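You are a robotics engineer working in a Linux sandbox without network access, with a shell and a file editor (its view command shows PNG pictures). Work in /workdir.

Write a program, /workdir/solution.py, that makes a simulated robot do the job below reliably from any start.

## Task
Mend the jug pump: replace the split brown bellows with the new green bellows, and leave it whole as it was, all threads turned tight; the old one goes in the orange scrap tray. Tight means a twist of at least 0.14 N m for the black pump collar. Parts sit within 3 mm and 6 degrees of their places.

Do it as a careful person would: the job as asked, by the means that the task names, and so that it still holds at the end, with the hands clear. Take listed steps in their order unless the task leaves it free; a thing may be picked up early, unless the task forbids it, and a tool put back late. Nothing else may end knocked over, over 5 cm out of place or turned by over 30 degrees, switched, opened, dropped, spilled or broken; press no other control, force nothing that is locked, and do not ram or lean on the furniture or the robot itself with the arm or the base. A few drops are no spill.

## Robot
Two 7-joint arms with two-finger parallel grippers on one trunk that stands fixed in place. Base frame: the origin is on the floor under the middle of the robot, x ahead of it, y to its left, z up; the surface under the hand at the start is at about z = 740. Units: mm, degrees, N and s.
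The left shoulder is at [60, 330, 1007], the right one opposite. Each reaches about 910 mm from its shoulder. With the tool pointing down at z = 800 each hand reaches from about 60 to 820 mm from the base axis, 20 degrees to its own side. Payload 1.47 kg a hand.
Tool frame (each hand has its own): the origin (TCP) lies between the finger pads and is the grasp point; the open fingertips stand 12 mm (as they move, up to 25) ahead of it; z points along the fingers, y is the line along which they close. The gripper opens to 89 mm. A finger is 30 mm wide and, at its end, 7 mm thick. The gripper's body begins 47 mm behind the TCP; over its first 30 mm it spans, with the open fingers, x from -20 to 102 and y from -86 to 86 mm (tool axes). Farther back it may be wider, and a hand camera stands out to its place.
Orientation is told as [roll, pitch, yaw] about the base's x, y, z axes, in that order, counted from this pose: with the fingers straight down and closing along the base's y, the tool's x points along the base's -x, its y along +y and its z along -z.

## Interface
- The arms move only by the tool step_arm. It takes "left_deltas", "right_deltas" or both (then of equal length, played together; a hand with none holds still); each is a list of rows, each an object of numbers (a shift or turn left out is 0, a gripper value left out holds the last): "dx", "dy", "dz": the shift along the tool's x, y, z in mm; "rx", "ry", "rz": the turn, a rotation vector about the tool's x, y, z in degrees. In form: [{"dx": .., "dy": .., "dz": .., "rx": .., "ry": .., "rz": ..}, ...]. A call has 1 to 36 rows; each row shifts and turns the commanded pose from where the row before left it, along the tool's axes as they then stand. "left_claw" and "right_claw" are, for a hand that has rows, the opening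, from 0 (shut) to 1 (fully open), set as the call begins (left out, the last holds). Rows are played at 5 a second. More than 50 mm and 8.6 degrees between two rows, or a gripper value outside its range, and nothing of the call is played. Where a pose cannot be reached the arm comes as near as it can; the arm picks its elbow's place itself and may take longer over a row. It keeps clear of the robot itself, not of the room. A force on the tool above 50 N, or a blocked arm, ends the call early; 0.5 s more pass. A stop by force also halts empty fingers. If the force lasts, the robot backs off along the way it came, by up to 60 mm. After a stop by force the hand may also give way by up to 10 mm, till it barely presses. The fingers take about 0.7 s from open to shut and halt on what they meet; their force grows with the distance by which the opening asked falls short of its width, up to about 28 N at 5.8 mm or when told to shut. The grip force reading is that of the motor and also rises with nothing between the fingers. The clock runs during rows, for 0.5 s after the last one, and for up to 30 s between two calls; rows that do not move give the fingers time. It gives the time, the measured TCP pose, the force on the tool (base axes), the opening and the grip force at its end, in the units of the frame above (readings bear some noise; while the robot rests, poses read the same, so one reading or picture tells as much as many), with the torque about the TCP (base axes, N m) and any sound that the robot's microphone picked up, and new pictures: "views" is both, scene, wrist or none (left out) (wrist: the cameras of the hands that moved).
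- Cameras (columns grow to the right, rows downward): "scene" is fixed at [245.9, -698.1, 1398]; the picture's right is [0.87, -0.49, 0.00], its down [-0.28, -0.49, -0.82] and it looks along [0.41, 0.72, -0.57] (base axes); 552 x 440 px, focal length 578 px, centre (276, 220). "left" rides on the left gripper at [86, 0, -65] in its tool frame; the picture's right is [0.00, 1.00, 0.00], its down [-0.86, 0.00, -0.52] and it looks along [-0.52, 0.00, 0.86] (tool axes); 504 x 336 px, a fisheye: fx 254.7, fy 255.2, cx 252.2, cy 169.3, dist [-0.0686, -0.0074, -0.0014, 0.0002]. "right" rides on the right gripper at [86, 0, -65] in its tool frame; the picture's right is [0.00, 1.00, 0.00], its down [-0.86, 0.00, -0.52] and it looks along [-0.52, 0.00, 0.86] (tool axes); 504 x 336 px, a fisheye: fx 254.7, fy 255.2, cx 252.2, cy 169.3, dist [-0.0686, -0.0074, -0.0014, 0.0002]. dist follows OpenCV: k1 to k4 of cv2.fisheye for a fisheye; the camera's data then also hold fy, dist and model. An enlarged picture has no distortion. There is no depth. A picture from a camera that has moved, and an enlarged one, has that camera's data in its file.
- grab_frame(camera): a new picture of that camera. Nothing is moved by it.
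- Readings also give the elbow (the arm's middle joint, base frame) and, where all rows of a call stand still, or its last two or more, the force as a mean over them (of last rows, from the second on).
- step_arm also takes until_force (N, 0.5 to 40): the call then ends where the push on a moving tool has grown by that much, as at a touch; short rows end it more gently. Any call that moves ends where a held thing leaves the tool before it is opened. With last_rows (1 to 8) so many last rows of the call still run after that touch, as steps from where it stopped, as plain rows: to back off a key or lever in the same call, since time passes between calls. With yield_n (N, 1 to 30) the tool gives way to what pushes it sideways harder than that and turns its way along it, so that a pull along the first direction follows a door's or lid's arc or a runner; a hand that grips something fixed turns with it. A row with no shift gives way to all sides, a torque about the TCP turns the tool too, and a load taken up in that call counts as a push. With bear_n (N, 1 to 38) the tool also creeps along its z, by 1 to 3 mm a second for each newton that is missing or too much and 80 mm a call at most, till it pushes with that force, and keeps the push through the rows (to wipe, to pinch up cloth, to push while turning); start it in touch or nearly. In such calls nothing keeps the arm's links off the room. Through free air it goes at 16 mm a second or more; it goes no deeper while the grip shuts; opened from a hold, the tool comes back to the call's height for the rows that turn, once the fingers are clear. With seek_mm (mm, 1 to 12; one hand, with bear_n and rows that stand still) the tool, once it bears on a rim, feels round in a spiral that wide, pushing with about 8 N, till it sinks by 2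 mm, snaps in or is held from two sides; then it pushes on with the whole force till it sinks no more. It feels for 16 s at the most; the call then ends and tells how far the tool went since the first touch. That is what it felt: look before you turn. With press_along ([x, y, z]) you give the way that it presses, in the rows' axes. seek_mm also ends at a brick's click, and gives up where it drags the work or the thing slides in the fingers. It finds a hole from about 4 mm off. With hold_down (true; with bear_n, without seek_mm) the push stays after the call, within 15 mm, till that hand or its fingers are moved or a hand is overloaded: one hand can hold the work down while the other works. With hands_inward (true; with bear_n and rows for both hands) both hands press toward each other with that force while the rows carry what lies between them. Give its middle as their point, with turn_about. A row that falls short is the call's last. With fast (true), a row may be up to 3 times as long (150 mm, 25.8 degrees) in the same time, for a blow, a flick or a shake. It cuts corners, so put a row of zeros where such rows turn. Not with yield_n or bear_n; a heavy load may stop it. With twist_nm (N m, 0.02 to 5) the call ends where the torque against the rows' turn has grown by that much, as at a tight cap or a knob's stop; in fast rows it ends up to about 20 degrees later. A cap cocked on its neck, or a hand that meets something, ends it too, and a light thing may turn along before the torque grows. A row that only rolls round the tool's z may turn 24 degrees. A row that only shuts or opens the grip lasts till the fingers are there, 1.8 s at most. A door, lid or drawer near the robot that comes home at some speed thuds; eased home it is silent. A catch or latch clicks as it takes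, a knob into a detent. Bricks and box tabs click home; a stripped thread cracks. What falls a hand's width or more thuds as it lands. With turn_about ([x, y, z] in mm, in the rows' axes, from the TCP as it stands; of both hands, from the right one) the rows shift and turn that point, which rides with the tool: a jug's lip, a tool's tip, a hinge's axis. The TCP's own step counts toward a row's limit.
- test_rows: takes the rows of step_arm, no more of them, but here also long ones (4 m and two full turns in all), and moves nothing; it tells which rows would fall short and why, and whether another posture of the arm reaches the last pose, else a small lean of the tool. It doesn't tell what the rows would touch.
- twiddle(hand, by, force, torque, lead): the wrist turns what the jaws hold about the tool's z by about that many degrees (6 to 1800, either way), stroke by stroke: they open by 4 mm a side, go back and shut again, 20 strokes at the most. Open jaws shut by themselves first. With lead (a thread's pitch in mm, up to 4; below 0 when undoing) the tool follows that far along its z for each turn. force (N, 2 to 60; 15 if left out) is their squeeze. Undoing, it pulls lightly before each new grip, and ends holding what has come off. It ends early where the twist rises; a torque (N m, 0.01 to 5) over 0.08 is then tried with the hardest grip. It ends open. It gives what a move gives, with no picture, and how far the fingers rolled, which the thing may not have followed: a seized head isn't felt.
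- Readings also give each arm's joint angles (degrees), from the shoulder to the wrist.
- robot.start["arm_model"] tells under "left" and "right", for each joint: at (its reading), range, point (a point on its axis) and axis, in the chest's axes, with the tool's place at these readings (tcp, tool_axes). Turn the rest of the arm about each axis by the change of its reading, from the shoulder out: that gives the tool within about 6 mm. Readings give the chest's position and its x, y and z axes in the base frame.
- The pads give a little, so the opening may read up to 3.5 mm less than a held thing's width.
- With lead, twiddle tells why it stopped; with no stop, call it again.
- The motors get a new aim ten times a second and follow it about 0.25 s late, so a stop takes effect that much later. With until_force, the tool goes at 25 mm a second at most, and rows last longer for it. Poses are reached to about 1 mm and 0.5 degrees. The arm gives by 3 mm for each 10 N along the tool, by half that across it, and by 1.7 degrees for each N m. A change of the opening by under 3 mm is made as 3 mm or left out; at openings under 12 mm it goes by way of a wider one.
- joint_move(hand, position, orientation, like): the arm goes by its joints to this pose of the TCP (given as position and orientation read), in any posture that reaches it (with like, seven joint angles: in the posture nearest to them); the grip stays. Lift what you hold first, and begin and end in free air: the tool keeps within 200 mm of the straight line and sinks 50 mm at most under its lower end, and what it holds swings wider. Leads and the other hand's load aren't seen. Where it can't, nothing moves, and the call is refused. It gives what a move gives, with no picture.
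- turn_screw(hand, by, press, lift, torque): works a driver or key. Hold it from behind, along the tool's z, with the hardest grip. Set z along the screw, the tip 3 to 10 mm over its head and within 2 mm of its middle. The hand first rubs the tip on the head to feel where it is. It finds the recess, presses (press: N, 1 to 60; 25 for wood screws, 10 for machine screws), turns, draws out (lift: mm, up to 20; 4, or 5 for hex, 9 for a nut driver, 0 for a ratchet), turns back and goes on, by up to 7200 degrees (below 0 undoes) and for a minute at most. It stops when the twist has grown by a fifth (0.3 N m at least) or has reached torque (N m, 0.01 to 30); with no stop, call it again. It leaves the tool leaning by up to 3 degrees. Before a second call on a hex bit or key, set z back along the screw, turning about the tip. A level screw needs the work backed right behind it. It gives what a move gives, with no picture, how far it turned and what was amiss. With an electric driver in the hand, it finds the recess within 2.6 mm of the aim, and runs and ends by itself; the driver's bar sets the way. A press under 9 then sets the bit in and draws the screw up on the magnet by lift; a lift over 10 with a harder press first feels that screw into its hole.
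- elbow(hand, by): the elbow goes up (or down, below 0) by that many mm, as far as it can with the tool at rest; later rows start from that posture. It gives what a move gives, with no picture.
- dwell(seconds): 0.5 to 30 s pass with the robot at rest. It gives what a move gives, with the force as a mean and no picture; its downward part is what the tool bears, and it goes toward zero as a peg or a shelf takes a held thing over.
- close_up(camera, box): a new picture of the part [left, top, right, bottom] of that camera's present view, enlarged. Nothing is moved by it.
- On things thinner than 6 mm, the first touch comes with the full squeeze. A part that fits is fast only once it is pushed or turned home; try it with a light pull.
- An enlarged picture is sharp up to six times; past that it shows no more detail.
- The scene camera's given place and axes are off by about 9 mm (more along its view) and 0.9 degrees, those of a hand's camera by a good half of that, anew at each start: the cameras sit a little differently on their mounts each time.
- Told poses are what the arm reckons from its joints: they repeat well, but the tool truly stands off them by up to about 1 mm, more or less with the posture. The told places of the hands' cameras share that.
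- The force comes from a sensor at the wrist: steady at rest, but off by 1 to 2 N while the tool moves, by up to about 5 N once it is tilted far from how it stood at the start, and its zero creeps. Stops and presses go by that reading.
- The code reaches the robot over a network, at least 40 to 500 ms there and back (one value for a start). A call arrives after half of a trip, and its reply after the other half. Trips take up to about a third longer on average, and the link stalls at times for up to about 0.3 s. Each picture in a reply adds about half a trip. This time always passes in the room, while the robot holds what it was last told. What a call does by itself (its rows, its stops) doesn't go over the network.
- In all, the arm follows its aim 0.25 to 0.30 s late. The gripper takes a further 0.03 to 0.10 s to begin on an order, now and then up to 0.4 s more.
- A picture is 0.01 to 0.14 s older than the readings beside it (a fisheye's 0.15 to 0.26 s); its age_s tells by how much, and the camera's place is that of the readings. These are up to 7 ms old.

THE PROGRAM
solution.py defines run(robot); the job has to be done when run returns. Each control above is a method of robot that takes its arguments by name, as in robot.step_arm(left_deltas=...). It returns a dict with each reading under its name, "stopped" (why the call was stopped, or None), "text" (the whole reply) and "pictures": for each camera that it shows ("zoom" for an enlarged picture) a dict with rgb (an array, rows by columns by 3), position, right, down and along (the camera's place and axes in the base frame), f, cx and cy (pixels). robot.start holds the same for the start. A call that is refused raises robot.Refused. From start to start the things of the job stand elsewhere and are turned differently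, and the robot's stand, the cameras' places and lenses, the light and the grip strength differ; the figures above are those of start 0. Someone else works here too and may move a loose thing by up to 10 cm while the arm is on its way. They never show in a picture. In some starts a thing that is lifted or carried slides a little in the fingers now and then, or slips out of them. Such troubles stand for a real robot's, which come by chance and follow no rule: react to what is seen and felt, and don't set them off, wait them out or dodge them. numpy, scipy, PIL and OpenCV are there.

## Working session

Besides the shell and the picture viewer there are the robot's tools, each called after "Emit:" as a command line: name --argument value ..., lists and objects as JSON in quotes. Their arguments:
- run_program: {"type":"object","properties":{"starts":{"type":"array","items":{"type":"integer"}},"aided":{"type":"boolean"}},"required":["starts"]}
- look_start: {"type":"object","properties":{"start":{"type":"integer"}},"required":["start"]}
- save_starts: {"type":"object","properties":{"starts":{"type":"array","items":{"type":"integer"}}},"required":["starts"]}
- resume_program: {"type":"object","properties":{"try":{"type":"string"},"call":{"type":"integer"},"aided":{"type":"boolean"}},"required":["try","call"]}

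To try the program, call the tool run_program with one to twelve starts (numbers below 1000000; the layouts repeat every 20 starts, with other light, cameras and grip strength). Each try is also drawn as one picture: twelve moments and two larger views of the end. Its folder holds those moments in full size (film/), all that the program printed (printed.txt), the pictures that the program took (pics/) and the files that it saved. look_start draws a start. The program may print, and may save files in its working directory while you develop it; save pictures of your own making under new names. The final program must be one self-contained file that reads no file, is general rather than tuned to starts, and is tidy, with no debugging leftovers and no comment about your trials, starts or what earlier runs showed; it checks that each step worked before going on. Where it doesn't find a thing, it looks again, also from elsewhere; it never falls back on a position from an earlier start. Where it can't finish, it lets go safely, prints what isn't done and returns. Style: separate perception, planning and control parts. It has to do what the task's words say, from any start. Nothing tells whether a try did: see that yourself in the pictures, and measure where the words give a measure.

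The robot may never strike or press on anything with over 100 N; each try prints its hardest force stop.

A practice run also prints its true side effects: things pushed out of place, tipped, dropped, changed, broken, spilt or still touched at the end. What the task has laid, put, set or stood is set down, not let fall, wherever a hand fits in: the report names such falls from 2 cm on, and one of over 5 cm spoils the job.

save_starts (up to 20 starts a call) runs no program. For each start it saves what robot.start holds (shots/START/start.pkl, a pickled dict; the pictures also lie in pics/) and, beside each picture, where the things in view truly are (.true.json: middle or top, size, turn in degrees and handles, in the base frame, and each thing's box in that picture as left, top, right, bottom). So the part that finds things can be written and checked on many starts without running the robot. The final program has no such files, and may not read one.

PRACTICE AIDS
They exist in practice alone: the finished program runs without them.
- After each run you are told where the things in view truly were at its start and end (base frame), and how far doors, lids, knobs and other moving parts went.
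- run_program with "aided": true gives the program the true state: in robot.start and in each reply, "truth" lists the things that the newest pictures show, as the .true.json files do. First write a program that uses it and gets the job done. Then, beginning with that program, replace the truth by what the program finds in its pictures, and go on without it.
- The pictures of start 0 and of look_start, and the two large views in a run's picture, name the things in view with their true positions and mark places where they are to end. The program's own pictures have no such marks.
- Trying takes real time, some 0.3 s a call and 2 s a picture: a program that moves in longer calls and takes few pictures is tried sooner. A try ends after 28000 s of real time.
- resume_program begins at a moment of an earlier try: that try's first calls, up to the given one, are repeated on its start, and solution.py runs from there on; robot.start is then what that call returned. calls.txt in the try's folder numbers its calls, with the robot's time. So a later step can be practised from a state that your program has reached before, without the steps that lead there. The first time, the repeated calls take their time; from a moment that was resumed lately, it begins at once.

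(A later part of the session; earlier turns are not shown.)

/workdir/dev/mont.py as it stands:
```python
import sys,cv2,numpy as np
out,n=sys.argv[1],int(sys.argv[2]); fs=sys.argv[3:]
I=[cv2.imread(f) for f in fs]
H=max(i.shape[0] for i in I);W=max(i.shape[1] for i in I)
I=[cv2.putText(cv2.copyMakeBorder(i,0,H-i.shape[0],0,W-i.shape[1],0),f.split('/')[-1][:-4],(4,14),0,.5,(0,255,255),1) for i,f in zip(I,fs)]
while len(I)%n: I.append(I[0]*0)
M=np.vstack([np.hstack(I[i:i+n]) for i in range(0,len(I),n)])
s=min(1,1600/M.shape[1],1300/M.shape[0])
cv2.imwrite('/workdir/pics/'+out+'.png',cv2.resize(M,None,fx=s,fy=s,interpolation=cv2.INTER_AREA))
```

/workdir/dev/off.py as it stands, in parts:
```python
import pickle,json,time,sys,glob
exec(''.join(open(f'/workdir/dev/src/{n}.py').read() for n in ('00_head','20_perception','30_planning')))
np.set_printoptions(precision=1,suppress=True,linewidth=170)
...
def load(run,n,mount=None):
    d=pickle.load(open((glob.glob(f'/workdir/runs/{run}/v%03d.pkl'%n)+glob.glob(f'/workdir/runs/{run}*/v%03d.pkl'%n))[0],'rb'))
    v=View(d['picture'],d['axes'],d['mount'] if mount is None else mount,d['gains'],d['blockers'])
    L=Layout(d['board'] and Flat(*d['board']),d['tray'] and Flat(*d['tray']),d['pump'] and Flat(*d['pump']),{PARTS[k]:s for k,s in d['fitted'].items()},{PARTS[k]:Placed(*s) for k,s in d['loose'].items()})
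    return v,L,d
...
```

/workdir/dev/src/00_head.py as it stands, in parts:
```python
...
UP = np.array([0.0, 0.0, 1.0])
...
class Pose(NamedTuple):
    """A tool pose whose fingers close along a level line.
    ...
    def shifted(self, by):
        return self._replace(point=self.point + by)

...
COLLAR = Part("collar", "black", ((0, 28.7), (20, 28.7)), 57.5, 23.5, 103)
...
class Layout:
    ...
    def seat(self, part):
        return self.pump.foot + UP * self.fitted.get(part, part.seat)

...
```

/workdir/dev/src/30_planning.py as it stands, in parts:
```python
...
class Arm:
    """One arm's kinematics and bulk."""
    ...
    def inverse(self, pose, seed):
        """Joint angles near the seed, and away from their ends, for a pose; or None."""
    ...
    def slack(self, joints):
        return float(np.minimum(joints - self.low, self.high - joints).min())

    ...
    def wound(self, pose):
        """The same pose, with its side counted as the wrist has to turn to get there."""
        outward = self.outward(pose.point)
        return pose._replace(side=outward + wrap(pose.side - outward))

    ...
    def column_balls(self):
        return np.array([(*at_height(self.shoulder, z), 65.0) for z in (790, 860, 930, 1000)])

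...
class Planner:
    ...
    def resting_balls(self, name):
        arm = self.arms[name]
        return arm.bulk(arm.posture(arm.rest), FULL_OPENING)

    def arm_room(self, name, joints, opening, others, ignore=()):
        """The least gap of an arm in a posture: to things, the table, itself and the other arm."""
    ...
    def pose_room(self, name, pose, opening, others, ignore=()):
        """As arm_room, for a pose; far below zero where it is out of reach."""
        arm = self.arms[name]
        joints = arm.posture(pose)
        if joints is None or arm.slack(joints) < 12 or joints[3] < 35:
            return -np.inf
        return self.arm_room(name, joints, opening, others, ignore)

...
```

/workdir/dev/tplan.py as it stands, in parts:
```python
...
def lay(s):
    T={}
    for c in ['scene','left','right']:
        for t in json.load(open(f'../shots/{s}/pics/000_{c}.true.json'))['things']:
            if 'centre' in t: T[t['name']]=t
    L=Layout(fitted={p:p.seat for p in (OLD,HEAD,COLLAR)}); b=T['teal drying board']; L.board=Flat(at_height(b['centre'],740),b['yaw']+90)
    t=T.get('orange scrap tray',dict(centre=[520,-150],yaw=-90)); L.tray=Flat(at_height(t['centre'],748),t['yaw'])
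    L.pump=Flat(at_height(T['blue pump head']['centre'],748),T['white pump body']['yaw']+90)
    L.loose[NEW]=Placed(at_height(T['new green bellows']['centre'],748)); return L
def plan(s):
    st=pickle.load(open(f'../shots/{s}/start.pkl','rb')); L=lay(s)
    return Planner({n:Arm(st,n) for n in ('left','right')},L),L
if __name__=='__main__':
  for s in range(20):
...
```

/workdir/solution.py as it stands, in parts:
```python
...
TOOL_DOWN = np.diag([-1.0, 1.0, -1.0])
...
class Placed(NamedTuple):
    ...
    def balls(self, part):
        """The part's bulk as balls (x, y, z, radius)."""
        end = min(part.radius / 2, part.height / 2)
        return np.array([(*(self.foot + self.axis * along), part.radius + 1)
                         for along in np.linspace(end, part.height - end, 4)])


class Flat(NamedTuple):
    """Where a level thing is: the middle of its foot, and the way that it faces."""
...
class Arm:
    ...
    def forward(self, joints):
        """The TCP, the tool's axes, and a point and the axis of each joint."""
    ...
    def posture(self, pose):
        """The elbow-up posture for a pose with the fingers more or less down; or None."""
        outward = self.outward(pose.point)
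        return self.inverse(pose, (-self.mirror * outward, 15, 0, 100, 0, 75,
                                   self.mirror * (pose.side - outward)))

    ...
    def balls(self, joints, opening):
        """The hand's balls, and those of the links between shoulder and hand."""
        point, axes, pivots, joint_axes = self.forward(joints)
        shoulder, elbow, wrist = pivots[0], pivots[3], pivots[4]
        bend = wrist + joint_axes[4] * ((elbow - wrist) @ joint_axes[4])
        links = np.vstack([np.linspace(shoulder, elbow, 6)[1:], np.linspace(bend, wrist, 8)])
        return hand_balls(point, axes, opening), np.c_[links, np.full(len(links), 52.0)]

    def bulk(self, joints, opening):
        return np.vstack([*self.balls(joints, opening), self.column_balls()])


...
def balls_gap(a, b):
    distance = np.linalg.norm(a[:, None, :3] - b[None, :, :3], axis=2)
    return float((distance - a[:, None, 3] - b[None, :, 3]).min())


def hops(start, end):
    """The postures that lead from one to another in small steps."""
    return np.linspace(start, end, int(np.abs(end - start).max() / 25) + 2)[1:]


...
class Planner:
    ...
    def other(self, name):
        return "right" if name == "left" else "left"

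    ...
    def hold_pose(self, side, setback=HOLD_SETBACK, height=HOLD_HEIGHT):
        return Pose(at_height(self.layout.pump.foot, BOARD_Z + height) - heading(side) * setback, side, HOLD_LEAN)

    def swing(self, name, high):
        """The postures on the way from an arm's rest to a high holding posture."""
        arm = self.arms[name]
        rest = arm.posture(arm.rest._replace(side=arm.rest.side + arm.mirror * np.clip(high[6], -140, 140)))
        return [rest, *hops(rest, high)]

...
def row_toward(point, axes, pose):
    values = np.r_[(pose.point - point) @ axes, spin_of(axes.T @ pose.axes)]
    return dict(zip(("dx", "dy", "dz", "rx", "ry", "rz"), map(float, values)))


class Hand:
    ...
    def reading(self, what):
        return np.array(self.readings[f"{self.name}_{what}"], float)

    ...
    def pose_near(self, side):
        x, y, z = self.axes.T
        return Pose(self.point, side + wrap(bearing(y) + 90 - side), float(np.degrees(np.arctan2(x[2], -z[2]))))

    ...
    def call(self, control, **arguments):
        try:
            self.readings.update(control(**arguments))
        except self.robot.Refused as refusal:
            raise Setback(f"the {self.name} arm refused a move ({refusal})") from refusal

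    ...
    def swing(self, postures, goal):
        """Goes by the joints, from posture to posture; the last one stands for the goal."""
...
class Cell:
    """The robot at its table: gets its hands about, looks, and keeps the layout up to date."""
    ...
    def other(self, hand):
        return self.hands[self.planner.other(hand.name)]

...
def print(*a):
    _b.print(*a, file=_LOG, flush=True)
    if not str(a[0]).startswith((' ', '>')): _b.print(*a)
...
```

View /workdir/runs/018_start18/film.png

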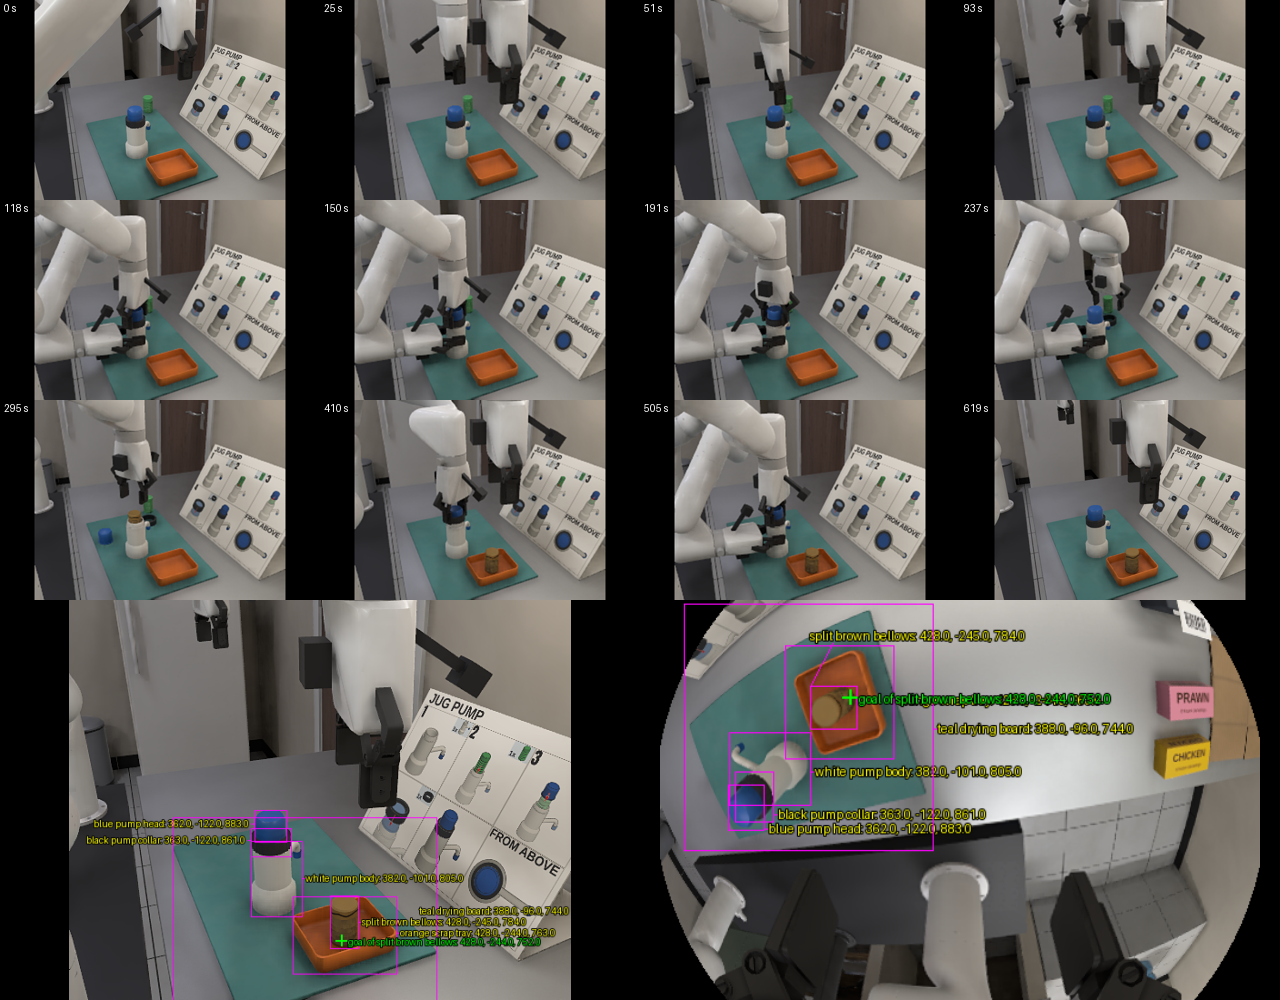

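```bash
cd /workdir/dev; grep -v look ../runs/018_start18/log.txt | grep -n "hold\|Setback\|studied" | cut -c1-200; cat xlib.py | head -60; cat mk.sh; grep -h "holder [lr]" ../runs/01[78]*/log.txt | cut -c1-120 | sort | uniq | head -50
```

```text
1: studied left mount [-3.39, -1.64, 4.81, -0.01, -0.89, -0.45] pump [360.9 -125.2 748.0] 48.0 true [361.2 -125.2 805.0] 47.0
2: studied right mount [0.5, 6.94, 3.31, -0.5, 0.34, -0.06] pump [360.5 -125.4 748.0] 46.0 true [361.2 -125.2 805.0] 47.0
4:> hold_pump c31 t 60.1
5:Setback: the left arm refused a move (it found no way there; nothing moved).
7:> hold_pump c39 t 86.8
8:  holder left side 1 facing 46 q [38.5 58.7 49.2 117.8 -121.4 117.0 149.2] w 55.5
10:   turn 46.0 seat 103.75 z 103.5 Tz -0.03 Fz 0.5 False holder z 811.3
11:   turn 46.0 seat 104.50 z 105.2 Tz -0.01 Fz 0.4 False holder z 811.4
12:   turn 46.0 seat 105.25 z 105.2 Tz 0.02 Fz -0.2 False holder z 811.5
13:   turn 46.0 seat 106.00 z 105.9 Tz -0.01 Fz 0.5 False holder z 811.3
14:   turn 46.0 seat 106.75 z 107.2 Tz -0.03 Fz 1.4 False holder z 811.4
15:   turn 46.0 seat 107.50 z 108.0 Tz 0.00 Fz 0.9 False holder z 811.2
16:   turn 46.0 seat 108.25 z 108.5 Tz 0.01 Fz -0.2 False holder z 811.3
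17:   turn 46.0 seat 109.00 z 109.5 Tz -0.02 Fz 0.4 False holder z 811.4
18:   turn 46.0 seat 109.75 z 109.3 Tz -0.01 Fz 0.2 False holder z 811.3
45:> hold_pump c251 t 419.6
46:Setback: the left arm refused a move (it found no way there; nothing moved).
48:> hold_pump c259 t 445.6
49:  holder left side 1 facing 46 q [37.8 58.6 49.7 118.5 -121.5 117.1 149.4] w 55.5
51:   turn 45.0 seat 108.99 z 109.2 Tz 0.03 Fz 2.9 False holder z 811.6
52:   turn 44.0 seat 108.98 z 109.2 Tz 0.03 Fz 3.1 False holder z 811.6
53:   turn -44.0 seat 108.25 z 108.6 Tz 0.00 Fz 0.3 False holder z 811.7
54:   turn -44.0 seat 107.50 z 108.6 Tz 0.03 Fz 5.7 False holder z 811.6
55:   turn -44.0 seat 106.75 z 107.1 Tz 0.03 Fz 2.8 False holder z 811.7
56:   turn -44.0 seat 106.00 z 106.8 Tz 0.03 Fz 5.6 False holder z 811.6
57:   turn -44.0 seat 105.25 z 106.2 Tz 0.03 Fz 5.2 False holder z 811.6
58:   turn -44.0 seat 104.50 z 104.9 Tz 0.02 Fz 4.5 False holder z 811.6
59:   turn -44.0 seat 103.75 z 104.8 Tz 0.03 Fz 4.7 False holder z 811.7
61:   turn -29.9 seat 103.12 z 103.6 Tz -0.14 Fz 1.0 True holder z 811.7
62:   turn -30.9 seat 103.11 z 103.6 Tz 0.05 Fz 2.8 False holder z 811.7
63:   turn -31.9 seat 103.10 z 103.6 Tz 0.16 Fz 3.0 False holder z 811.7
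64:   turn -32.9 seat 103.09 z 103.6 Tz 0.16 Fz 3.3 False holder z 811.7
65:   turn -33.9 seat 103.08 z 103.6 Tz 0.17 Fz 3.1 False holder z 811.7
66:   turn -34.9 seat 103.08 z 103.6 Tz 0.19 Fz 3.2 False holder z 811.7
67:   turn -35.9 seat 103.07 z 103.5 Tz 0.20 Fz 3.1 False holder z 811.7
68:   turn -36.9 seat 103.06 z 103.5 Tz 0.21 Fz 3.0 False holder z 811.7
69:   turn -37.9 seat 103.05 z 103.5 Tz 0.21 Fz 2.9 False holder z 811.7
70:   turn -38.9 seat 103.04 z 103.5 Tz 0.23 Fz 2.9 False holder z 811.7
71:   turn -39.9 seat 103.03 z 103.5 Tz 0.23 Fz 2.8 False holder z 811.7
72:   turn -40.9 seat 103.03 z 103.5 Tz 0.25 Fz 3.0 False holder z 811.7
73:   turn -41.9 seat 103.02 z 103.5 Tz 0.25 Fz 3.0 False holder z 811.7
74:   turn -42.9 seat 103.01 z 103.5 Tz 0.26 Fz 3.0 False holder z 811.7
75:   turn -43.9 seat 103.00 z 103.5 Tz 0.26 Fz 3.3 False holder z 811.7
76:   turn 45.0 seat 102.99 z 103.4 Tz 0.24 Fz 2.9 False holder z 811.7
77:   turn 44.0 seat 102.98 z 103.4 Tz 0.24 Fz 3.0 False holder z 811.7
78:   turn 43.0 seat 102.98 z 103.4 Tz 0.25 Fz 3.0 False holder z 811.7
79:   turn 42.0 seat 102.97 z 103.4 Tz 0.26 Fz 2.8 False holder z 811.7
80:   turn 41.0 seat 102.96 z 103.4 Tz 0.46 Fz 3.0 False holder z 811.7
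import numpy as np, cv2, pickle
from scipy.spatial.transform import Rotation as Rot
np.set_printoptions(precision=2,suppress=True,linewidth=160)
R0=np.diag([-1.,1,-1])
def Rof(o): return Rot.from_euler('xyz',o,degrees=True).as_matrix()@R0
def eul(R): return [float(v) for v in Rot.from_matrix(R@R0).as_euler('xyz',degrees=True)]
def down(camdir): return Rof([0,0,camdir-180])
def side(az,tilt=0):
    a=np.radians(az);t=np.radians(tilt)
    z=np.array([np.cos(a)*np.cos(t),np.sin(a)*np.cos(t),-np.sin(t)]); x=np.array([np.cos(a)*np.sin(t),np.sin(a)*np.sin(t),np.cos(t)])
    return np.c_[x,np.cross(z,x),z]
class X:
    def __init__(s,robot):
        s.r=robot; s.s=dict(robot.start); s.n=0; s.cmd={h:s.pose(h) for h in ('left','right')}
    def up(s,r):
        s.s.update(r); return r
    def pose(s,h): return np.array(s.s[h+'_position']),Rof(s.s[h+'_orientation'])
    def rows(s,h,p,R=None,step=40,ang=8,frm=None):
        p0,Ra=frm or s.cmd[h]
        if R is None: R=Ra
        p=np.array(p,float)
        rv=Rot.from_matrix(Ra.T@R).as_rotvec(degrees=True)
        n=int(max(1,np.ceil(np.linalg.norm(p-p0)/step),np.ceil(np.linalg.norm(rv)/ang)))
        out=[];Rc=Ra
        for i in range(n):
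            d=Rc.T@(p-p0)/n
            out.append(dict(dx=d[0],dy=d[1],dz=d[2],rx=rv[0]/n,ry=rv[1]/n,rz=rv[2]/n))
            Rc=Rc@Rot.from_rotvec(rv/n,degrees=True).as_matrix()
        return [{k:float(v) for k,v in o.items()} for o in out]
    def rep(s,h,tag=''):
        t=s.s
        print(tag,h,'t',t['time'],'p',t[h+'_position'],'o',t[h+'_orientation'],'F',t[h+'_wrist_force'],'T',t[h+'_torque'],'w',t[h+'_grip_width'],t[h+'_grip_force'],t['stopped'] or '')
        ex=[l for l in t['text'].split('\n') if not l.startswith(('left_','right_','time','chest'))]
        if ex: print('    |',' / '.join(ex))
    def step(s,h,rows,claw=None,tag='',**k):
        if claw is not None: k[h+'_claw']=claw
        r=s.up(s.r.step_arm(**{h+'_deltas':rows},**k))
        p,R=s.cmd[h]
        for o in rows:
            p=p+R@[o.get(a,0) for a in ('dx','dy','dz')]; R=R@Rot.from_rotvec([o.get(a,0) for a in ('rx','ry','rz')],degrees=True).as_matrix()
        s.cmd[h]=(p,R)
        if r['stopped'] or 'bear_n' in k:
            pm,Rm=s.pose(h); F=np.array(r[h+'_wrist_force']); Ft=Rm.T@F
            s.cmd[h]=(pm-Rm@(Ft*[.15,.15,.3]),Rm)
        s.rep(h,tag+' c%s'%s.cmd[h][0].round(1)); return r
    def go(s,h,p,R=None,step=40,ang=8,claw=None,tag='go',**k):
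        rows=s.rows(h,p,R,step,ang)
        while rows:
            r=s.step(h,rows[:36],claw,tag,**k); rows=rows[36:]
        return r
    def rel(s,h,d,**k): return s.go(h,s.cmd[h][0]+d,**k)
    def grip(s,h,c,**k): return s.step(h,[{'dx':0}]*3,c,'grip',**k)
    def jm(s,h,p,R,like=None):
        k={} if like is None else dict(like=like)
        r=s.up(s.r.joint_move(hand=h,position=[float(v) for v in p],orientation=eul(R),**k)); s.cmd[h]=(np.array(p,float),R); s.rep(h,'jm'); print('   q',s.s[h+'_joint angles'],s.s[h+'_elbow']); return r
    def truth(s,show=True):
        r=s.r.step_arm(left_deltas=[{'dx':0}],views='both') if False else s.r.grab_frame(camera='scene')
        T={}
        for t in r.get('truth',[]):
            if 'centre' in t:
#!/bin/bash
cat /workdir/dev/xlib.py /workdir/dev/$1 > /workdir/solution.py
  holder left side -13 facing -22 q [20.5 47.6 52.1 148.6 -134.9 114.0 157.2] w 55.2
  holder left side -2 facing 34 q [21.4 52.3 51.5 136.7 -129.7 114.8 153.6] w 55.6
  holder left side -2 facing 34 q [21.9 52.0 50.8 136.0 -129.5 114.2 154.1] w 55.6
  holder left side -4 facing -22 q [24.6 52.0 53.7 141.6 -125.5 118.9 157.5] w 55.6
  holder left side -4 facing -22 q [24.6 52.6 53.9 141.4 -125.0 120.0 157.8] w 55.6
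  holder left side -4 facing 14 q [41.4 58.7 49.7 118.4 -123.3 115.9 148.6] w 55.8
  holder left side -4 facing 14 q [42.0 58.6 49.3 117.9 -122.7 115.9 148.7] w 55.8
  holder left side -6 facing -6 q [12.0 53.4 40.8 117.0 -149.8 88.0 144.3] w 55.6
  holder left side 1 facing 46 q [37.8 58.6 49.7 118.5 -121.5 117.1 149.4] w 55.5
  holder left side 1 facing 46 q [38.5 58.7 49.2 117.8 -121.4 117.0 149.2] w 55.5
  holder left side 12 facing -6 q [23.7 58.9 39.1 103.5 -130.6 98.6 141.7] w 55.6
  holder left side 2 facing 2 q [-2.7 49.4 47.4 137.3 -148.8 101.8 149.1] w 55.8
  holder left side 2 facing 2 q [-3.8 49.0 48.0 137.6 -149.3 100.6 148.9] w 55.8
  holder left side 3 facing 30 q [27.8 55.6 49.4 124.2 -125.5 113.5 149.9] w 55.2
  holder left side 3 facing 30 q [27.8 56.0 49.3 123.9 -125.7 114.0 150.0] w 55.2
  holder right side -1 facing -10 q [34.1 57.0 49.7 121.6 -123.1 115.2 149.6] w 55.2
  holder right side -1 facing -10 q [34.2 57.7 50.0 121.4 -123.3 116.5 150.1] w 55.2
  holder right side -25 facing -34 q [35.0 62.6 44.1 100.1 -112.2 117.3 146.5] w 54.8
  holder right side -25 facing -34 q [35.1 62.3 43.9 100.3 -112.1 117.1 146.5] w 55.1
  holder right side -25 facing -34 q [35.3 62.8 44.0 100.0 -111.9 117.8 146.5] w 55.1
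  holder right side 1 facing 28 q [24.0 52.7 54.6 140.8 -122.9 120.2 158.2] w 55.4
  holder right side 1 facing 28 q [24.2 53.4 54.5 140.3 -123.0 121.0 157.9] w 55.1
  holder right side 10 facing 10 q [28.4 53.3 46.9 126.6 -136.0 105.8 148.0] w 55.5
  holder right side 10 facing 10 q [28.6 53.4 46.9 126.4 -136.0 105.8 148.0] w 55.5
  holder right side 11 facing 20 q [21.4 48.9 53.8 149.1 -131.2 116.9 158.4] w 54.8
  holder right side 2 facing 2 q [34.3 58.3 45.4 112.8 -130.3 106.7 144.1] w 55.5
  holder right side 2 facing 2 q [34.4 58.5 45.2 112.7 -130.3 106.9 144.3] w 55.5
  holder right side 2 facing 20 q [25.2 53.2 55.1 141.9 -122.0 121.8 159.1] w 55.5
  holder right side 21 facing 30 q [27.4 47.8 52.0 148.8 -135.9 113.9 157.0] w 55.2
  holder right side 22 facing 40 q [14.0 48.5 48.1 140.0 -153.7 99.4 148.7] w 55.6
  holder right side 22 facing 40 q [14.4 48.1 47.9 140.3 -153.8 99.2 149.1] w 55.6
  holder right side 25 facing 52 q [27.2 49.7 45.3 131.7 -148.5 97.5 148.2] w 55.1
  holder right side 25 facing 52 q [27.5 50.3 45.6 131.3 -148.0 98.2 147.9] w 55.1
  holder right side 6 facing 24 q [23.0 51.2 51.1 138.7 -131.4 113.9 154.4] w 55.5
  holder right side 6 facing 24 q [23.2 51.0 51.2 138.5 -130.7 113.7 154.2] w 55.5
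  holder right side 8 facing -10 q [23.1 51.1 52.6 141.0 -131.0 114.9 154.9] w 55.6
  holder right side 8 facing -10 q [24.2 50.8 51.7 140.8 -130.7 114.9 155.4] w 55.6
  holder right side 8 facing -10 q [24.3 51.0 51.7 140.8 -131.0 115.2 155.2] w 55.6
```

```bash
cd /workdir/dev; cat > mk2.sh <<'E'
#!/bin/bash
cd /workdir/dev; cat src/*.py $1 > /workdir/solution.py
E
chmod +x mk2.sh
cat > e10.py <<'E'

np.set_printoptions(precision=0,suppress=True,linewidth=170)
def run(robot):
    cell=Cell(robot); L=cell.layout; P=cell.planner
    L.board=Flat(np.array([470,-150,740.]),4); L.pump=Flat(np.array([427,-163,748.]),63.)
    for hand in cell.hands.values(): hand.swing(hops(hand.joints, hand.arm.posture(hand.arm.rest)), hand.arm.rest)
    l,r=cell.hands['left'],cell.hands['right']
    high=np.array([53,47,47,77,-105,124,116.])
    way=P.swing('left',high)
    def jm(h,q):
        p,ax=h.arm.forward(q)[:2]
        try:
            h.call(robot.joint_move,hand=h.name,position=p.tolist(),orientation=Rotation.from_matrix(ax@TOOL_DOWN).as_euler('xyz',degrees=True).tolist(),like=q.tolist())
            o=cell.other(h)
            print('ok',h.name,q,h.joints,'gap %.0f'%balls_gap(np.vstack(h.arm.balls(h.joints,89)),o.arm.bulk(o.joints,89)), h.readings['stopped']); return True
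        except Setback as e:
            o=cell.other(h)
            print('refused',q,'gap %.0f'%balls_gap(np.vstack(h.arm.balls(q,89)),o.arm.bulk(o.joints,89)),e); return False
    for q in way[:-1]: jm(l,q)
    for t in np.linspace(0,1,6)[1:]:
        if not jm(l,way[-2]+(way[-1]-way[-2])*t): break
    def test(goal):
        a=l.pose_near(goal.side)
        rr=robot.test_rows(left_deltas=[row_toward(l.point,l.axes,goal)]); print(rr['text'][:500])
    for z in (330,250,200,64): test(P.hold_pose(27,35,z))
    jm(l,way[-2])
    for q in ([-10,0,0,110,0,110,0],[-45,10,0,110,0,100,0],[30,30,-60,110,30,100,0]):
        for qq in hops(r.joints,np.array(q,float)): jm(r,qq)
        print('right elbow',r.reading('elbow'),r.point)
        for t in np.linspace(0,1,4)[1:]:
            if not jm(l,way[-2]+(way[-1]-way[-2])*t): break
        jm(l,way[-2])
E
python3 - <<'E'
exec(open('/workdir/dev/tplan.py').read().split("if __name__")[0].replace("'src/","'/workdir/dev/src/").replace("../shots","/workdir/shots"))
P,L=plan(19); A=P.arms['right']; print(A.posture(A.rest))
for q in ([-10,0,0,110,0,110,0],[-45,10,0,110,0,100,0],[45,10,0,110,0,100,0],[30,30,-60,110,30,100,0],[-30,30,60,110,-30,100,0]):
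    p,ax,piv,_=A.forward(np.array(q,float)); print(q,p,piv[3],ax[:,2].round(1).tolist())
E
```

```text
[-10. -29.  -0. 127.  -0.  82.   0.]
[-10, 0, 0, 110, 0, 110, 0] [ 356. -382. 1018.] [ 112. -339. 1300.] [-0.6, 0.1, -0.8]
[-45, 10, 0, 110, 0, 100, 0] [ 299. -568.  944.] [ 132. -402. 1286.] [-0.5, 0.5, -0.8]
[45, 10, 0, 110, 0, 100, 0] [299. -91. 944.] [ 132. -257. 1286.] [-0.5, -0.5, -0.8]
[30, 30, -60, 110, 30, 100, 0] [ 411. -408.  888.] [ 229. -285. 1248.] [-0.5, 0.5, -0.7]
[-30, 30, 60, 110, -30, 100, 0] [ 411. -251.  888.] [ 229. -375. 1248.] [-0.5, -0.5, -0.7]
```

```bash
cd /workdir/dev; sed -i 's/for q in (\[-10,0,0,110,0,110,0\].*/for q in ([-10,-10,0,105,0,85,0],[-60,-10,0,105,0,85,0],[-60,10,0,75,0,95,0],[-80,30,60,90,-30,80,0]):/' e10.py; ./mk2.sh e10.py; python3 - <<'E'
exec(open('/workdir/dev/tplan.py').read().split("if __name__")[0])
P,L=plan(19); A=P.arms['right']
for q in ([-10,-10,0,105,0,85,0],[-60,-10,0,105,0,85,0],[-60,10,0,75,0,95,0],[-80,30,60,90,-30,80,0]):
    p,ax,piv,_=A.forward(np.array(q,float)); print(q,p,piv[3],ax[:,2].round(1).tolist())
E
```

```text
[-10, -10, 0, 105, 0, 85, 0] [ 478. -404. 1105.] [  61. -330. 1305.] [0.0, 0.0, -1.0]
[-60, -10, 0, 105, 0, 85, 0] [ 272. -698. 1105.] [  60. -331. 1305.] [0.0, -0.0, -1.0]
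[-60, 10, 0, 75, 0, 95, 0] [ 317. -774. 1147.] [ 111. -419. 1286.] [0.0, -0.0, -1.0]
[-80, 30, 60, 90, -30, 80, 0] [ 509. -651.  978.] [ 134. -489. 1248.] [-0.1, -0.0, -1.0]
```

Emit:
run_program --starts '[19]' --aided true

```text
start 19: the program ran to its end; ended at 73 s after 50 calls; force stops 0; side effects: none; picture: runs/019_start19/film.png
truly, at the start (base frame, mm): white pump body middle [440.0, -138.0, 805.0], turned -27.0 degrees; new green bellows middle [598.0, -159.0, 780.0], turned 99.0 degrees; blue pump head middle [427.0, -163.0, 883.0], turned -27.0 degrees; black pump collar middle [427.0, -163.0, 861.0], turned -27.0 degrees; orange scrap tray top [519.0, -294.0, 752.0], turned -86.0 degrees; teal drying board middle [478.0, -147.0, 744.0], turned -86.0 degrees; orange scrap tray middle [519.0, -294.0, 763.0], turned -86.0 degrees; jug pump leaflet middle [803.0, -62.0, 873.0], turned -93.0 degrees
truly, at the end (base frame, mm): white pump body middle [440.0, -138.0, 805.0], turned -27.0 degrees; new green bellows middle [598.0, -159.0, 780.0], turned 99.0 degrees; blue pump head middle [427.0, -163.0, 883.0], turned -27.0 degrees; black pump collar middle [427.0, -163.0, 861.0], turned -27.0 degrees; orange scrap tray top [519.0, -294.0, 752.0], turned -86.0 degrees; teal drying board middle [478.0, -147.0, 744.0], turned -86.0 degrees; jug pump leaflet middle [803.0, -62.0, 873.0], turned -93.0 degrees; orange scrap tray middle [519.0, -294.0, 763.0], turned -86.0 degrees
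-10. -10.   0. 105.   0.  85.   0.] [-10. -10.  -0. 105.  -0.  85.   0.] gap 163 None
right elbow [  61. -330. 1305.] [ 479. -404. 1106.]
ok left [ 44.  37.  41.  84. -91. 118. 116.] [ 46.  36.  38.  84. -89. 117. 116.] gap 118 None
ok left [ 49.  42.  44.  80. -98. 121. 116.] [ 51.  41.  41.  80. -96. 120. 116.] gap 71 None
refused [  53.   47.   47.   77. -105.  124.  116.] gap 23 the left arm refused a move (it found no way there; nothing moved)
ok left [ 40.  32.  38.  87. -84. 116. 116.] [ 38.  33.  40.  87. -85. 117. 116.] gap 164 None
ok right [-26. -10.  -0. 105.  -0.  85.   0.] [-26. -10.  -0. 105.  -0.  85.   0.] gap 163 None
ok right [-43. -10.  -0. 105.  -0.  85.   0.] [-43. -10.  -0. 105.  -0.  85.   0.] gap 164 None
ok right [-60. -10.   0. 105.   0.  85.   0.] [-59. -10.  -1. 105.   0.  85.   0.] gap 164 None
right elbow [  59. -331. 1305.] [ 272. -697. 1105.]
ok left [ 44.  37.  41.  84. -91. 118. 116.] [ 45.  36.  39.  84. -90. 118. 116.] gap 119 None
refused [ 49.  42.  44.  80. -98. 121. 116.] gap 71 the left arm refused a move (it found no way there; nothing moved)
ok left [ 40.  32.  38.  87. -84. 116. 116.] [ 41.  31.  36.  87. -83. 115. 116.] gap 166 None
ok right [-59.  -0.  -0.  90.  -0.  90.   0.] [-58.  -0.  -2.  90.   0.  90.   0.] gap 172 None
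ok right [-60.  10.   0.  75.   0.  95.   0.] [-58.  10.  -2.  75.   0.  95.  -0.] gap 173 None
right elbow [ 112. -418. 1286.] [ 316. -774. 1146.]
ok left [ 44.  37.  41.  84. -91. 118. 116.] [ 46.  36.  38.  84. -90. 117. 116.] gap 121 None
refused [ 49.  42.  44.  80. -98. 121. 116.] gap 69 the left arm refused a move (it found no way there; nothing moved)
ok left [ 40.  32.  38.  87. -84. 116. 116.] [ 40.  32.  38.  87. -84. 116. 116.] gap 174 None
ok right [-66.  17.  19.  80. -10.  90.  -0.] [-64.  16.  16.  81.  -9.  90.  -0.] gap 173 None
ok right [-73.  23.  39.  85. -20.  85.  -0.] [-72.  23.  38.  85. -19.  85.  -0.] gap 178 None
ok right [-80.  30.  60.  90. -30.  80.   0.] [-78.  28.  56.  90. -28.  79.  -2.] gap 182 None
right elbow [ 137. -481. 1252.] [ 509. -650.  978.]
ok left [ 44.  37.  41.  84. -91. 118. 116.] [ 47.  36.  37.  83. -89. 117. 116.] gap 129 None
ok left [ 49.  42.  44.  80. -98. 121. 116.] [ 50.  41.  41.  80. -96. 120. 116.] gap 77 None
refused [  53.   47.   47.   77. -105.  124.  116.] gap 25 the left arm refused a move (it found no way there; nothing moved)
ok left [ 40.  32.  38.  87. -84. 116. 116.] [ 38.  32.  41.  87. -85. 117. 116.] gap 181 None
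```

```bash
cd /workdir/runs/019_start19; head -30 printed.txt | cut -c1-520
```

```text
ok left [-11. -29.   1. 127.   1.  82. 115.] [-13. -29.   2. 127.   1.  82. 115.] gap 516 None
ok left [  1. -14.  10. 117. -21.  90. 116.] [  1. -14.  11. 117. -20.  90. 115.] gap 520 None
ok left [ 14.   1.  19. 107. -42.  99. 116.] [ 10.   1.  24. 107. -42.  99. 116.] gap 353 None
ok left [ 27.  17.  29.  97. -63. 107. 116.] [ 28.  16.  28.  97. -63. 107. 116.] gap 183 None
ok left [ 40.  32.  38.  87. -84. 116. 116.] [ 42.  31.  35.  87. -83. 114. 116.] gap 86 None
ok left [ 43.  35.  40.  85. -88. 117. 116.] [ 46.  34.  35.  85. -86. 115. 116.] gap 87 None
ok left [ 45.  38.  41.  83. -92. 119. 116.] [ 47.  37.  38.  83. -90. 118. 116.] gap 88 None
ok left [ 48.  41.  43.  81. -97. 121. 116.] [ 49.  40.  40.  81. -95. 119. 116.] gap 77 None
ok left [  50.   44.   45.   79. -101.  122.  116.] [ 52.  43.  42.  79. -99. 121. 116.] gap 55 None
ok left [  53.   47.   47.   77. -105.  124.  116.] [  55.   46.   43.   76. -102.  122.  116.] gap 38 None
every row is in reach
left hand would fall short: row 1 (row 1: the arm would meet the other arm; short by 33.0 mm and 0.0 degrees; no clear posture reaches the last pose from here; it does with the tool turned by [-5.0, 9.0, -11.0] degrees about the base axes)
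left hand would fall short: row 1 (row 1: the arm would meet the other arm; short by 86.0 mm and 0.0 degrees; no clear posture reaches the last pose from here; it does with the tool turned by [4.0, -10.0, -11.0] degrees about the base axes)
left hand would fall short: row 1 (row 1: the arm would meet the other arm; short by 223.0 mm and 1.0 degrees; another posture of the arm reaches the last pose)
ok left [ 40.  32.  38.  87. -84. 116. 116.] [ 42.  31.  35.  87. -83. 115. 116.] gap 86 None
ok right [-10. -10.   0. 105.   0.  85.   0.] [-10. -10.  -0. 105.  -0.  85.   0.] gap 163 None
right elbow [  61. -330. 1305.] [ 479. -404. 1106.]
ok left [ 44.  37.  41.  84. -91. 118. 116.] [ 46.  36.  38.  84. -89. 117. 116.] gap 118 None
ok left [ 49.  42.  44.  80. -98. 121. 116.] [ 51.  41.  41.  80. -96. 120. 116.] gap 71 None
refused [  53.   47.   47.   77. -105.  124.  116.] gap 23 the left arm refused a move (it found no way there; nothing moved)
ok left [ 40.  32.  38.  87. -84. 116. 116.] [ 38.  33.  40.  87. -85. 117. 116.] gap 164 None
ok right [-26. -10.  -0. 105.  -0.  85.   0.] [-26. -10.  -0. 105.  -0.  85.   0.] gap 163 None
ok right [-43. -10.  -0. 105.  -0.  85.   0.] [-43. -10.  -0. 105.  -0.  85.   0.] gap 164 None
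ok right [-60. -10.   0. 105.   0.  85.   0.] [-59. -10.  -1. 105.   0.  85.   0.] gap 164 None
right elbow [  59. -331. 1305.] [ 272. -697. 1105.]
ok left [ 44.  37.  41.  84. -91. 118. 116.] [ 45.  36.  39.  84. -90. 118. 116.] gap 119 None
refused [ 49.  42.  44.  80. -98. 121. 116.] gap 71 the left arm refused a move (it found no way there; nothing moved)
ok left [ 40.  32.  38.  87. -84. 116. 116.] [ 41.  31.  36.  87. -83. 115. 116.] gap 166 None
ok right [-59.  -0.  -0.  90.  -0.  90.   0.] [-58.  -0.  -2.  90.   0.  90.   0.] gap 172 None
ok right [-60.  10.   0.  75.   0.  95.   0.] [-58.  10.  -2.  75.   0.  95.  -0.] gap 173 None
```

```bash
cd /workdir/dev; cat > /tmp/t19c.py <<'E'
exec(open('tplan.py').read().split("if __name__")[0])
import sys
SEEDS=list(Arm.HOLDING_POSTURES)+[(-76,60,53,163,131,59,134),(-79,72,62,137,23,45,-133)]
for s in (19,18):
    P,L=plan(s)
    for name,A in P.arms.items():
      oth=P.resting_balls(P.other(name)); worker=P.other(name)
      for off in range(-45,46,9):
        side=L.pump.facing+off
        for k,seed in enumerate(SEEDS):
            poses=[P.hold_pose(side)]+[P.hold_pose(side,35,h) for h in (64,200,330)]; Q=[]
            for p in poses:
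                seed=A.inverse(p,seed)
                if seed is None: break
                Q.append(seed)
            if not Q: continue
            sl=[round(A.slack(q)) for q in Q]; rm=[round(max(-99,P.arm_room(name,q,89,oth,('pump',)))) for q in Q]
            og=[round(balls_gap(np.vstack(A.balls(q,89)),oth)) for q in Q]
            links=np.vstack([A.balls(Q[0],56)[1],A.column_balls()])
            top=P.arms[worker].wound(Pose(L.seat(COLLAR)+UP*COLLAR.grip,side))
            work=[round(max(-99,P.pose_room(worker,top._replace(side=top.side+t).shifted(UP*l),89,links,('pump',)))) for t in (-45,45) for l in (0,100)]
            if rm[0]>0 and sl[0]>3: print(s,name,round(side),k,Q[0],'elb',A.forward(Q[0])[2][3],'slack',sl,'room',rm,'other',og,'work',work)
E
python3 /tmp/t19c.py
```

```text
19 left 18 0 [  42.   73.   52.   88. -125.  122.  137.] elb [ 248.  106. 1060.] slack [38, 36, 44, 56] room [38, 10, 11, 36] other [49, 20, 21, 46] work [91, 103, 72, 66]
19 left 27 0 [  47.   78.   52.   75. -121.  126.  135.] elb [ 228.   86. 1035.] slack [40, 39, 46, 54] room [35, 5, 5, 27] other [45, 15, 15, 37] work [86, 103, 64, 64]
19 left 36 0 [  55.   84.   52.   57. -120.  129.  131.] elb [ 197.   66. 1005.] slack [34, 33, 49, 50] room [24, -6, -9, 23] other [34, 4, 1, 33] work [88, 113, 62, 72]
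19 right 18 2 [-76.  77.  46. 165. 138.  75. 113.] elb [ 170. -605. 1039.] slack [16, 12] room [28, -3] other [453, 445] work [93, 170, 99, 183]
19 right 27 2 [-79.  70.  51. 164. 134.  62. 122.] elb [ 154. -603. 1078.] slack [17, 14, 3] room [35, 5, 7] other [459, 457, 456] work [92, 163, 103, 179]
19 right 36 1 [  62.   32.  -39.  170.  171.  105. -163.] elb [ 179. -176. 1232.] slack [4, 7, 0, 11] room [29, 11, 12, 47] other [415, 440, 465, 438] work [33, 22, 29, 20]
19 right 36 2 [-81.  65.  55. 161. 127.  51. 133.] elb [ 144. -599. 1103.] slack [20, 17, 9, 0] room [29, 21, 22, 47] other [467, 470, 465, 438] work [92, 157, 107, 171]
19 right 45 1 [  64.   40.  -48.  167.  157.  112. -160.] elb [ 191. -153. 1208.] slack [14, 10] room [27, 28] other [407, 414] work [7, 9, 3, 6]
19 right 45 2 [-83.  64.  59. 158. 117.  41. 145.] elb [ 137. -597. 1113.] slack [23, 20, 14, 12] room [27, 28, 53, 74] other [477, 485, 473, 447] work [92, 151, 111, 162]
19 right 54 1 [  63.   49.  -54.  163.  146.  121. -158.] elb [ 208. -135. 1177.] slack [17, 16, 6, 9] room [24, 28, 31, 51] other [390, 392, 344, 284] work [-21, 5, -26, 2]
19 right 54 2 [-84.  63.  62. 154. 102.  35. 160.] elb [ 136. -595. 1118.] slack [15, 10, 0, 20] room [24, 28, 84, 109] other [488, 502, 481, 456] work [92, 147, 110, 154]
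19 right 54 3 [-107.  105.   57.  164.   23.  -12. -149.] elb [  24. -606.  903.] slack [13, 14, 2, 5] room [24, 28, 10, 27] other [488, 502, 481, 456] work [92, 160, 110, 150]
19 right 63 1 [  60.   56.  -59.  157.  136.  129. -157.] elb [ 227. -126. 1146.] slack [18, 16, 14, 17] room [25, 23, 72, 89] other [378, 384, 352, 310] work [-40, 7, -46, -2]
19 right 63 3 [-100.   94.   62.  159.   27.    3. -145.] elb [  54. -624.  964.] slack [22, 20, 10, 13] room [25, 23, 49, 65] other [499, 515, 490, 465] work [92, 162, 107, 151]
19 right 72 1 [  57.   63.  -61.  150.  127.  135. -159.] elb [ 245. -126. 1120.] slack [16, 14, 24, 26] room [20, 23, 114, 127] other [374, 386, 375, 344] work [-51, -8, -99, -99]
19 right 72 3 [ -94.   85.   64.  153.   26.   17. -139.] elb [  85. -627. 1011.] slack [28, 27, 18, 21] room [20, 23, 90, 103] other [503, 523, 498, 473] work [92, 166, -99, -99]
19 right 81 1 [  54.   67.  -64.  142.  119.  140. -161.] elb [ 261. -130. 1099.] slack [14, 10, 24, 36] room [15, 18, 128, 167] other [374, 392, 405, 386] work [-58, -23, -99, -99]
19 right 81 3 [ -89.   79.   63.  147.   23.   29. -135.] elb [ 114. -621. 1041.] slack [34, 35, 27, 29] room [15, 18, 128, 140] other [508, 532, 506, 482] work [93, 169, -99, -99]
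19 right 90 1 [  51.   70.  -65.  134.  111.  143. -164.] elb [ 274. -138. 1084.] slack [11, 7, 19, 39] room [9, 10, 122, 205] other [377, 402, 436, 435] work [-59, -34, -99, -99]
19 right 90 3 [ -83.   76.   63.  139.   20.   40. -131.] elb [ 143. -611. 1056.] slack [42, 42, 36, 39] room [9, 10, 122, 177] other [514, 540, 514, 490] work [95, 172, -99, -99]
18 left 2 0 [  33.   66.   56.  118. -129.  124.  145.] elb [ 271.  142. 1101.] slack [30, 27, 37, 50] room [28, 33, 75, 87] other [91, 85, 85, 97] work [72, 70, 63, 40]
18 left 11 0 [  37.   70.   57.  108. -123.  129.  145.] elb [ 261.  124. 1082.] slack [30, 27, 37, 50] room [27, 27, 34, 47] other [56, 43, 44, 57] work [57, 58, 51, 28]
18 left 20 0 [  41.   73.   57.   98. -118.  133.  145.] elb [ 247.  106. 1064.] slack [30, 28, 37, 49] room [17, -4, -3, 13] other [27, 6, 7, 23] work [45, 50, 40, 19]
18 right 2 0 [   0.   52.   56.  166. -137.  128.  164.] elb [ 308. -286. 1166.] slack [11, 11, 2, 6] room [28, 33, 13, 36] other [356, 355, 355, 363] work [-11, -9, -11, -11]
18 right 11 0 [  -0.   43.   49.  171. -148.  121.  165.] elb [ 284. -291. 1199.] slack [10, 7] room [27, 12] other [383, 373] work [9, 4, 9, 4]
18 right 20 0 [   3.   34.   39.  175. -162.  113.  167.] elb [ 255. -287. 1228.] slack [6, 3] room [5, -17] other [388, 384] work [29, 14, 29, 14]
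18 right 47 1 [  66.   33.  -37.  175.  165.  113. -167.] elb [ 168. -163. 1229.] slack [6, 2] room [2, -20] other [400, 417] work [16, -2, 14, -3]
18 right 47 2 [-81.  63.  53. 166. 118.  47. 136.] elb [ 146. -595. 1112.] slack [15, 12, 3, 0] room [14, -9, -7, 23] other [416, 428, 428, 421] work [87, 155, 104, 168]
18 right 56 1 [  70.   43.  -49.  172.  152.  120. -163.] elb [ 174. -133. 1199.] slack [9, 7] room [19, 7] other [381, 379] work [-14, -12, -18, -13]
18 right 56 2 [-82.  61.  57. 163. 107.  39. 149.] elb [ 141. -592. 1123.] slack [18, 14, 1, 17] room [19, 21, 25, 52] other [428, 444, 444, 430] work [87, 150, 101, 160]
18 right 65 0 [-55.  34.  42. 161. 101.  65. 168.] elb [ 202. -471. 1227.] slack [7, 5] room [15, 21] other [434, 452] work [87, 146, -99, -99]
18 right 65 1 [  70.   52.  -55.  167.  140.  128. -162.] elb [ 187. -112. 1165.] slack [13, 12, 1, 5] room [15, 21, 6, 29] other [364, 358, 316, 276] work [-43, -9, -99, -99]
18 right 65 2 [-81.  58.  60. 160.  93.  37. 165.] elb [ 147. -582. 1139.] slack [10, 4] room [15, 21] other [434, 452] work [87, 146, -99, -99]
18 right 65 3 [-105.   95.   54.  169.   23.   -3. -149.] elb [  29. -620.  950.] slack [12, 10] room [15, 13] other [434, 452] work [87, 159, -99, -99]
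18 right 74 1 [  68.   59.  -60.  161.  129.  135. -163.] elb [ 203. -101. 1134.] slack [12, 10, 11, 14] room [11, 14, 55, 74] other [357, 351, 323, 298] work [-65, -26, -99, -99]
18 right 74 3 [ -98.   86.   59.  164.   24.   10. -144.] elb [  64. -627. 1000.] slack [17, 16, 6, 9] room [11, 14, 27, 45] other [438, 460, 460, 447] work [88, 163, -99, -99]
18 right 83 1 [  65.   65.  -63.  153.  120.  140. -166.] elb [ 218.  -99. 1110.] slack [9, 6, 21, 24] room [1, 7, 103, 117] other [350, 359, 349, 330] work [-72, -39, -99, -99]
18 right 83 3 [ -92.   80.   61.  158.   22.   22. -139.] elb [  97. -624. 1034.] slack [23, 23, 14, 17] room [1, 7, 71, 87] other [444, 469, 469, 455] work [88, 166, -99, -99]
```

```bash
cd /workdir/dev; python3 - <<'E'
import json
for s in range(20):
    T={}
    for c in ['scene','left','right']:
        for t in json.load(open(f'../shots/{s}/pics/000_{c}.true.json'))['things']:
            T[t['name']]=t
    o=[]
    for n,t in T.items():
        if not any(w in n for w in ('pump','bellows','tray','teal')): o.append((n,t.get('centre') or t.get('top'),t.get('size')))
    print(s,o)
E
python3 mont.py m19 3 ../shots/19/pics/000_right.png ../shots/19/pics/000_left.png ../shots/19/pics/000_scene.png ../shots/18/pics/000_right.png ../shots/3/pics/000_right.png ../shots/3/pics/000_left.png
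```

```text
0 []
1 []
2 []
3 []
4 []
5 []
6 []
7 []
8 []
9 []
10 []
11 []
12 []
13 []
14 []
15 []
16 []
17 []
18 []
19 []
```

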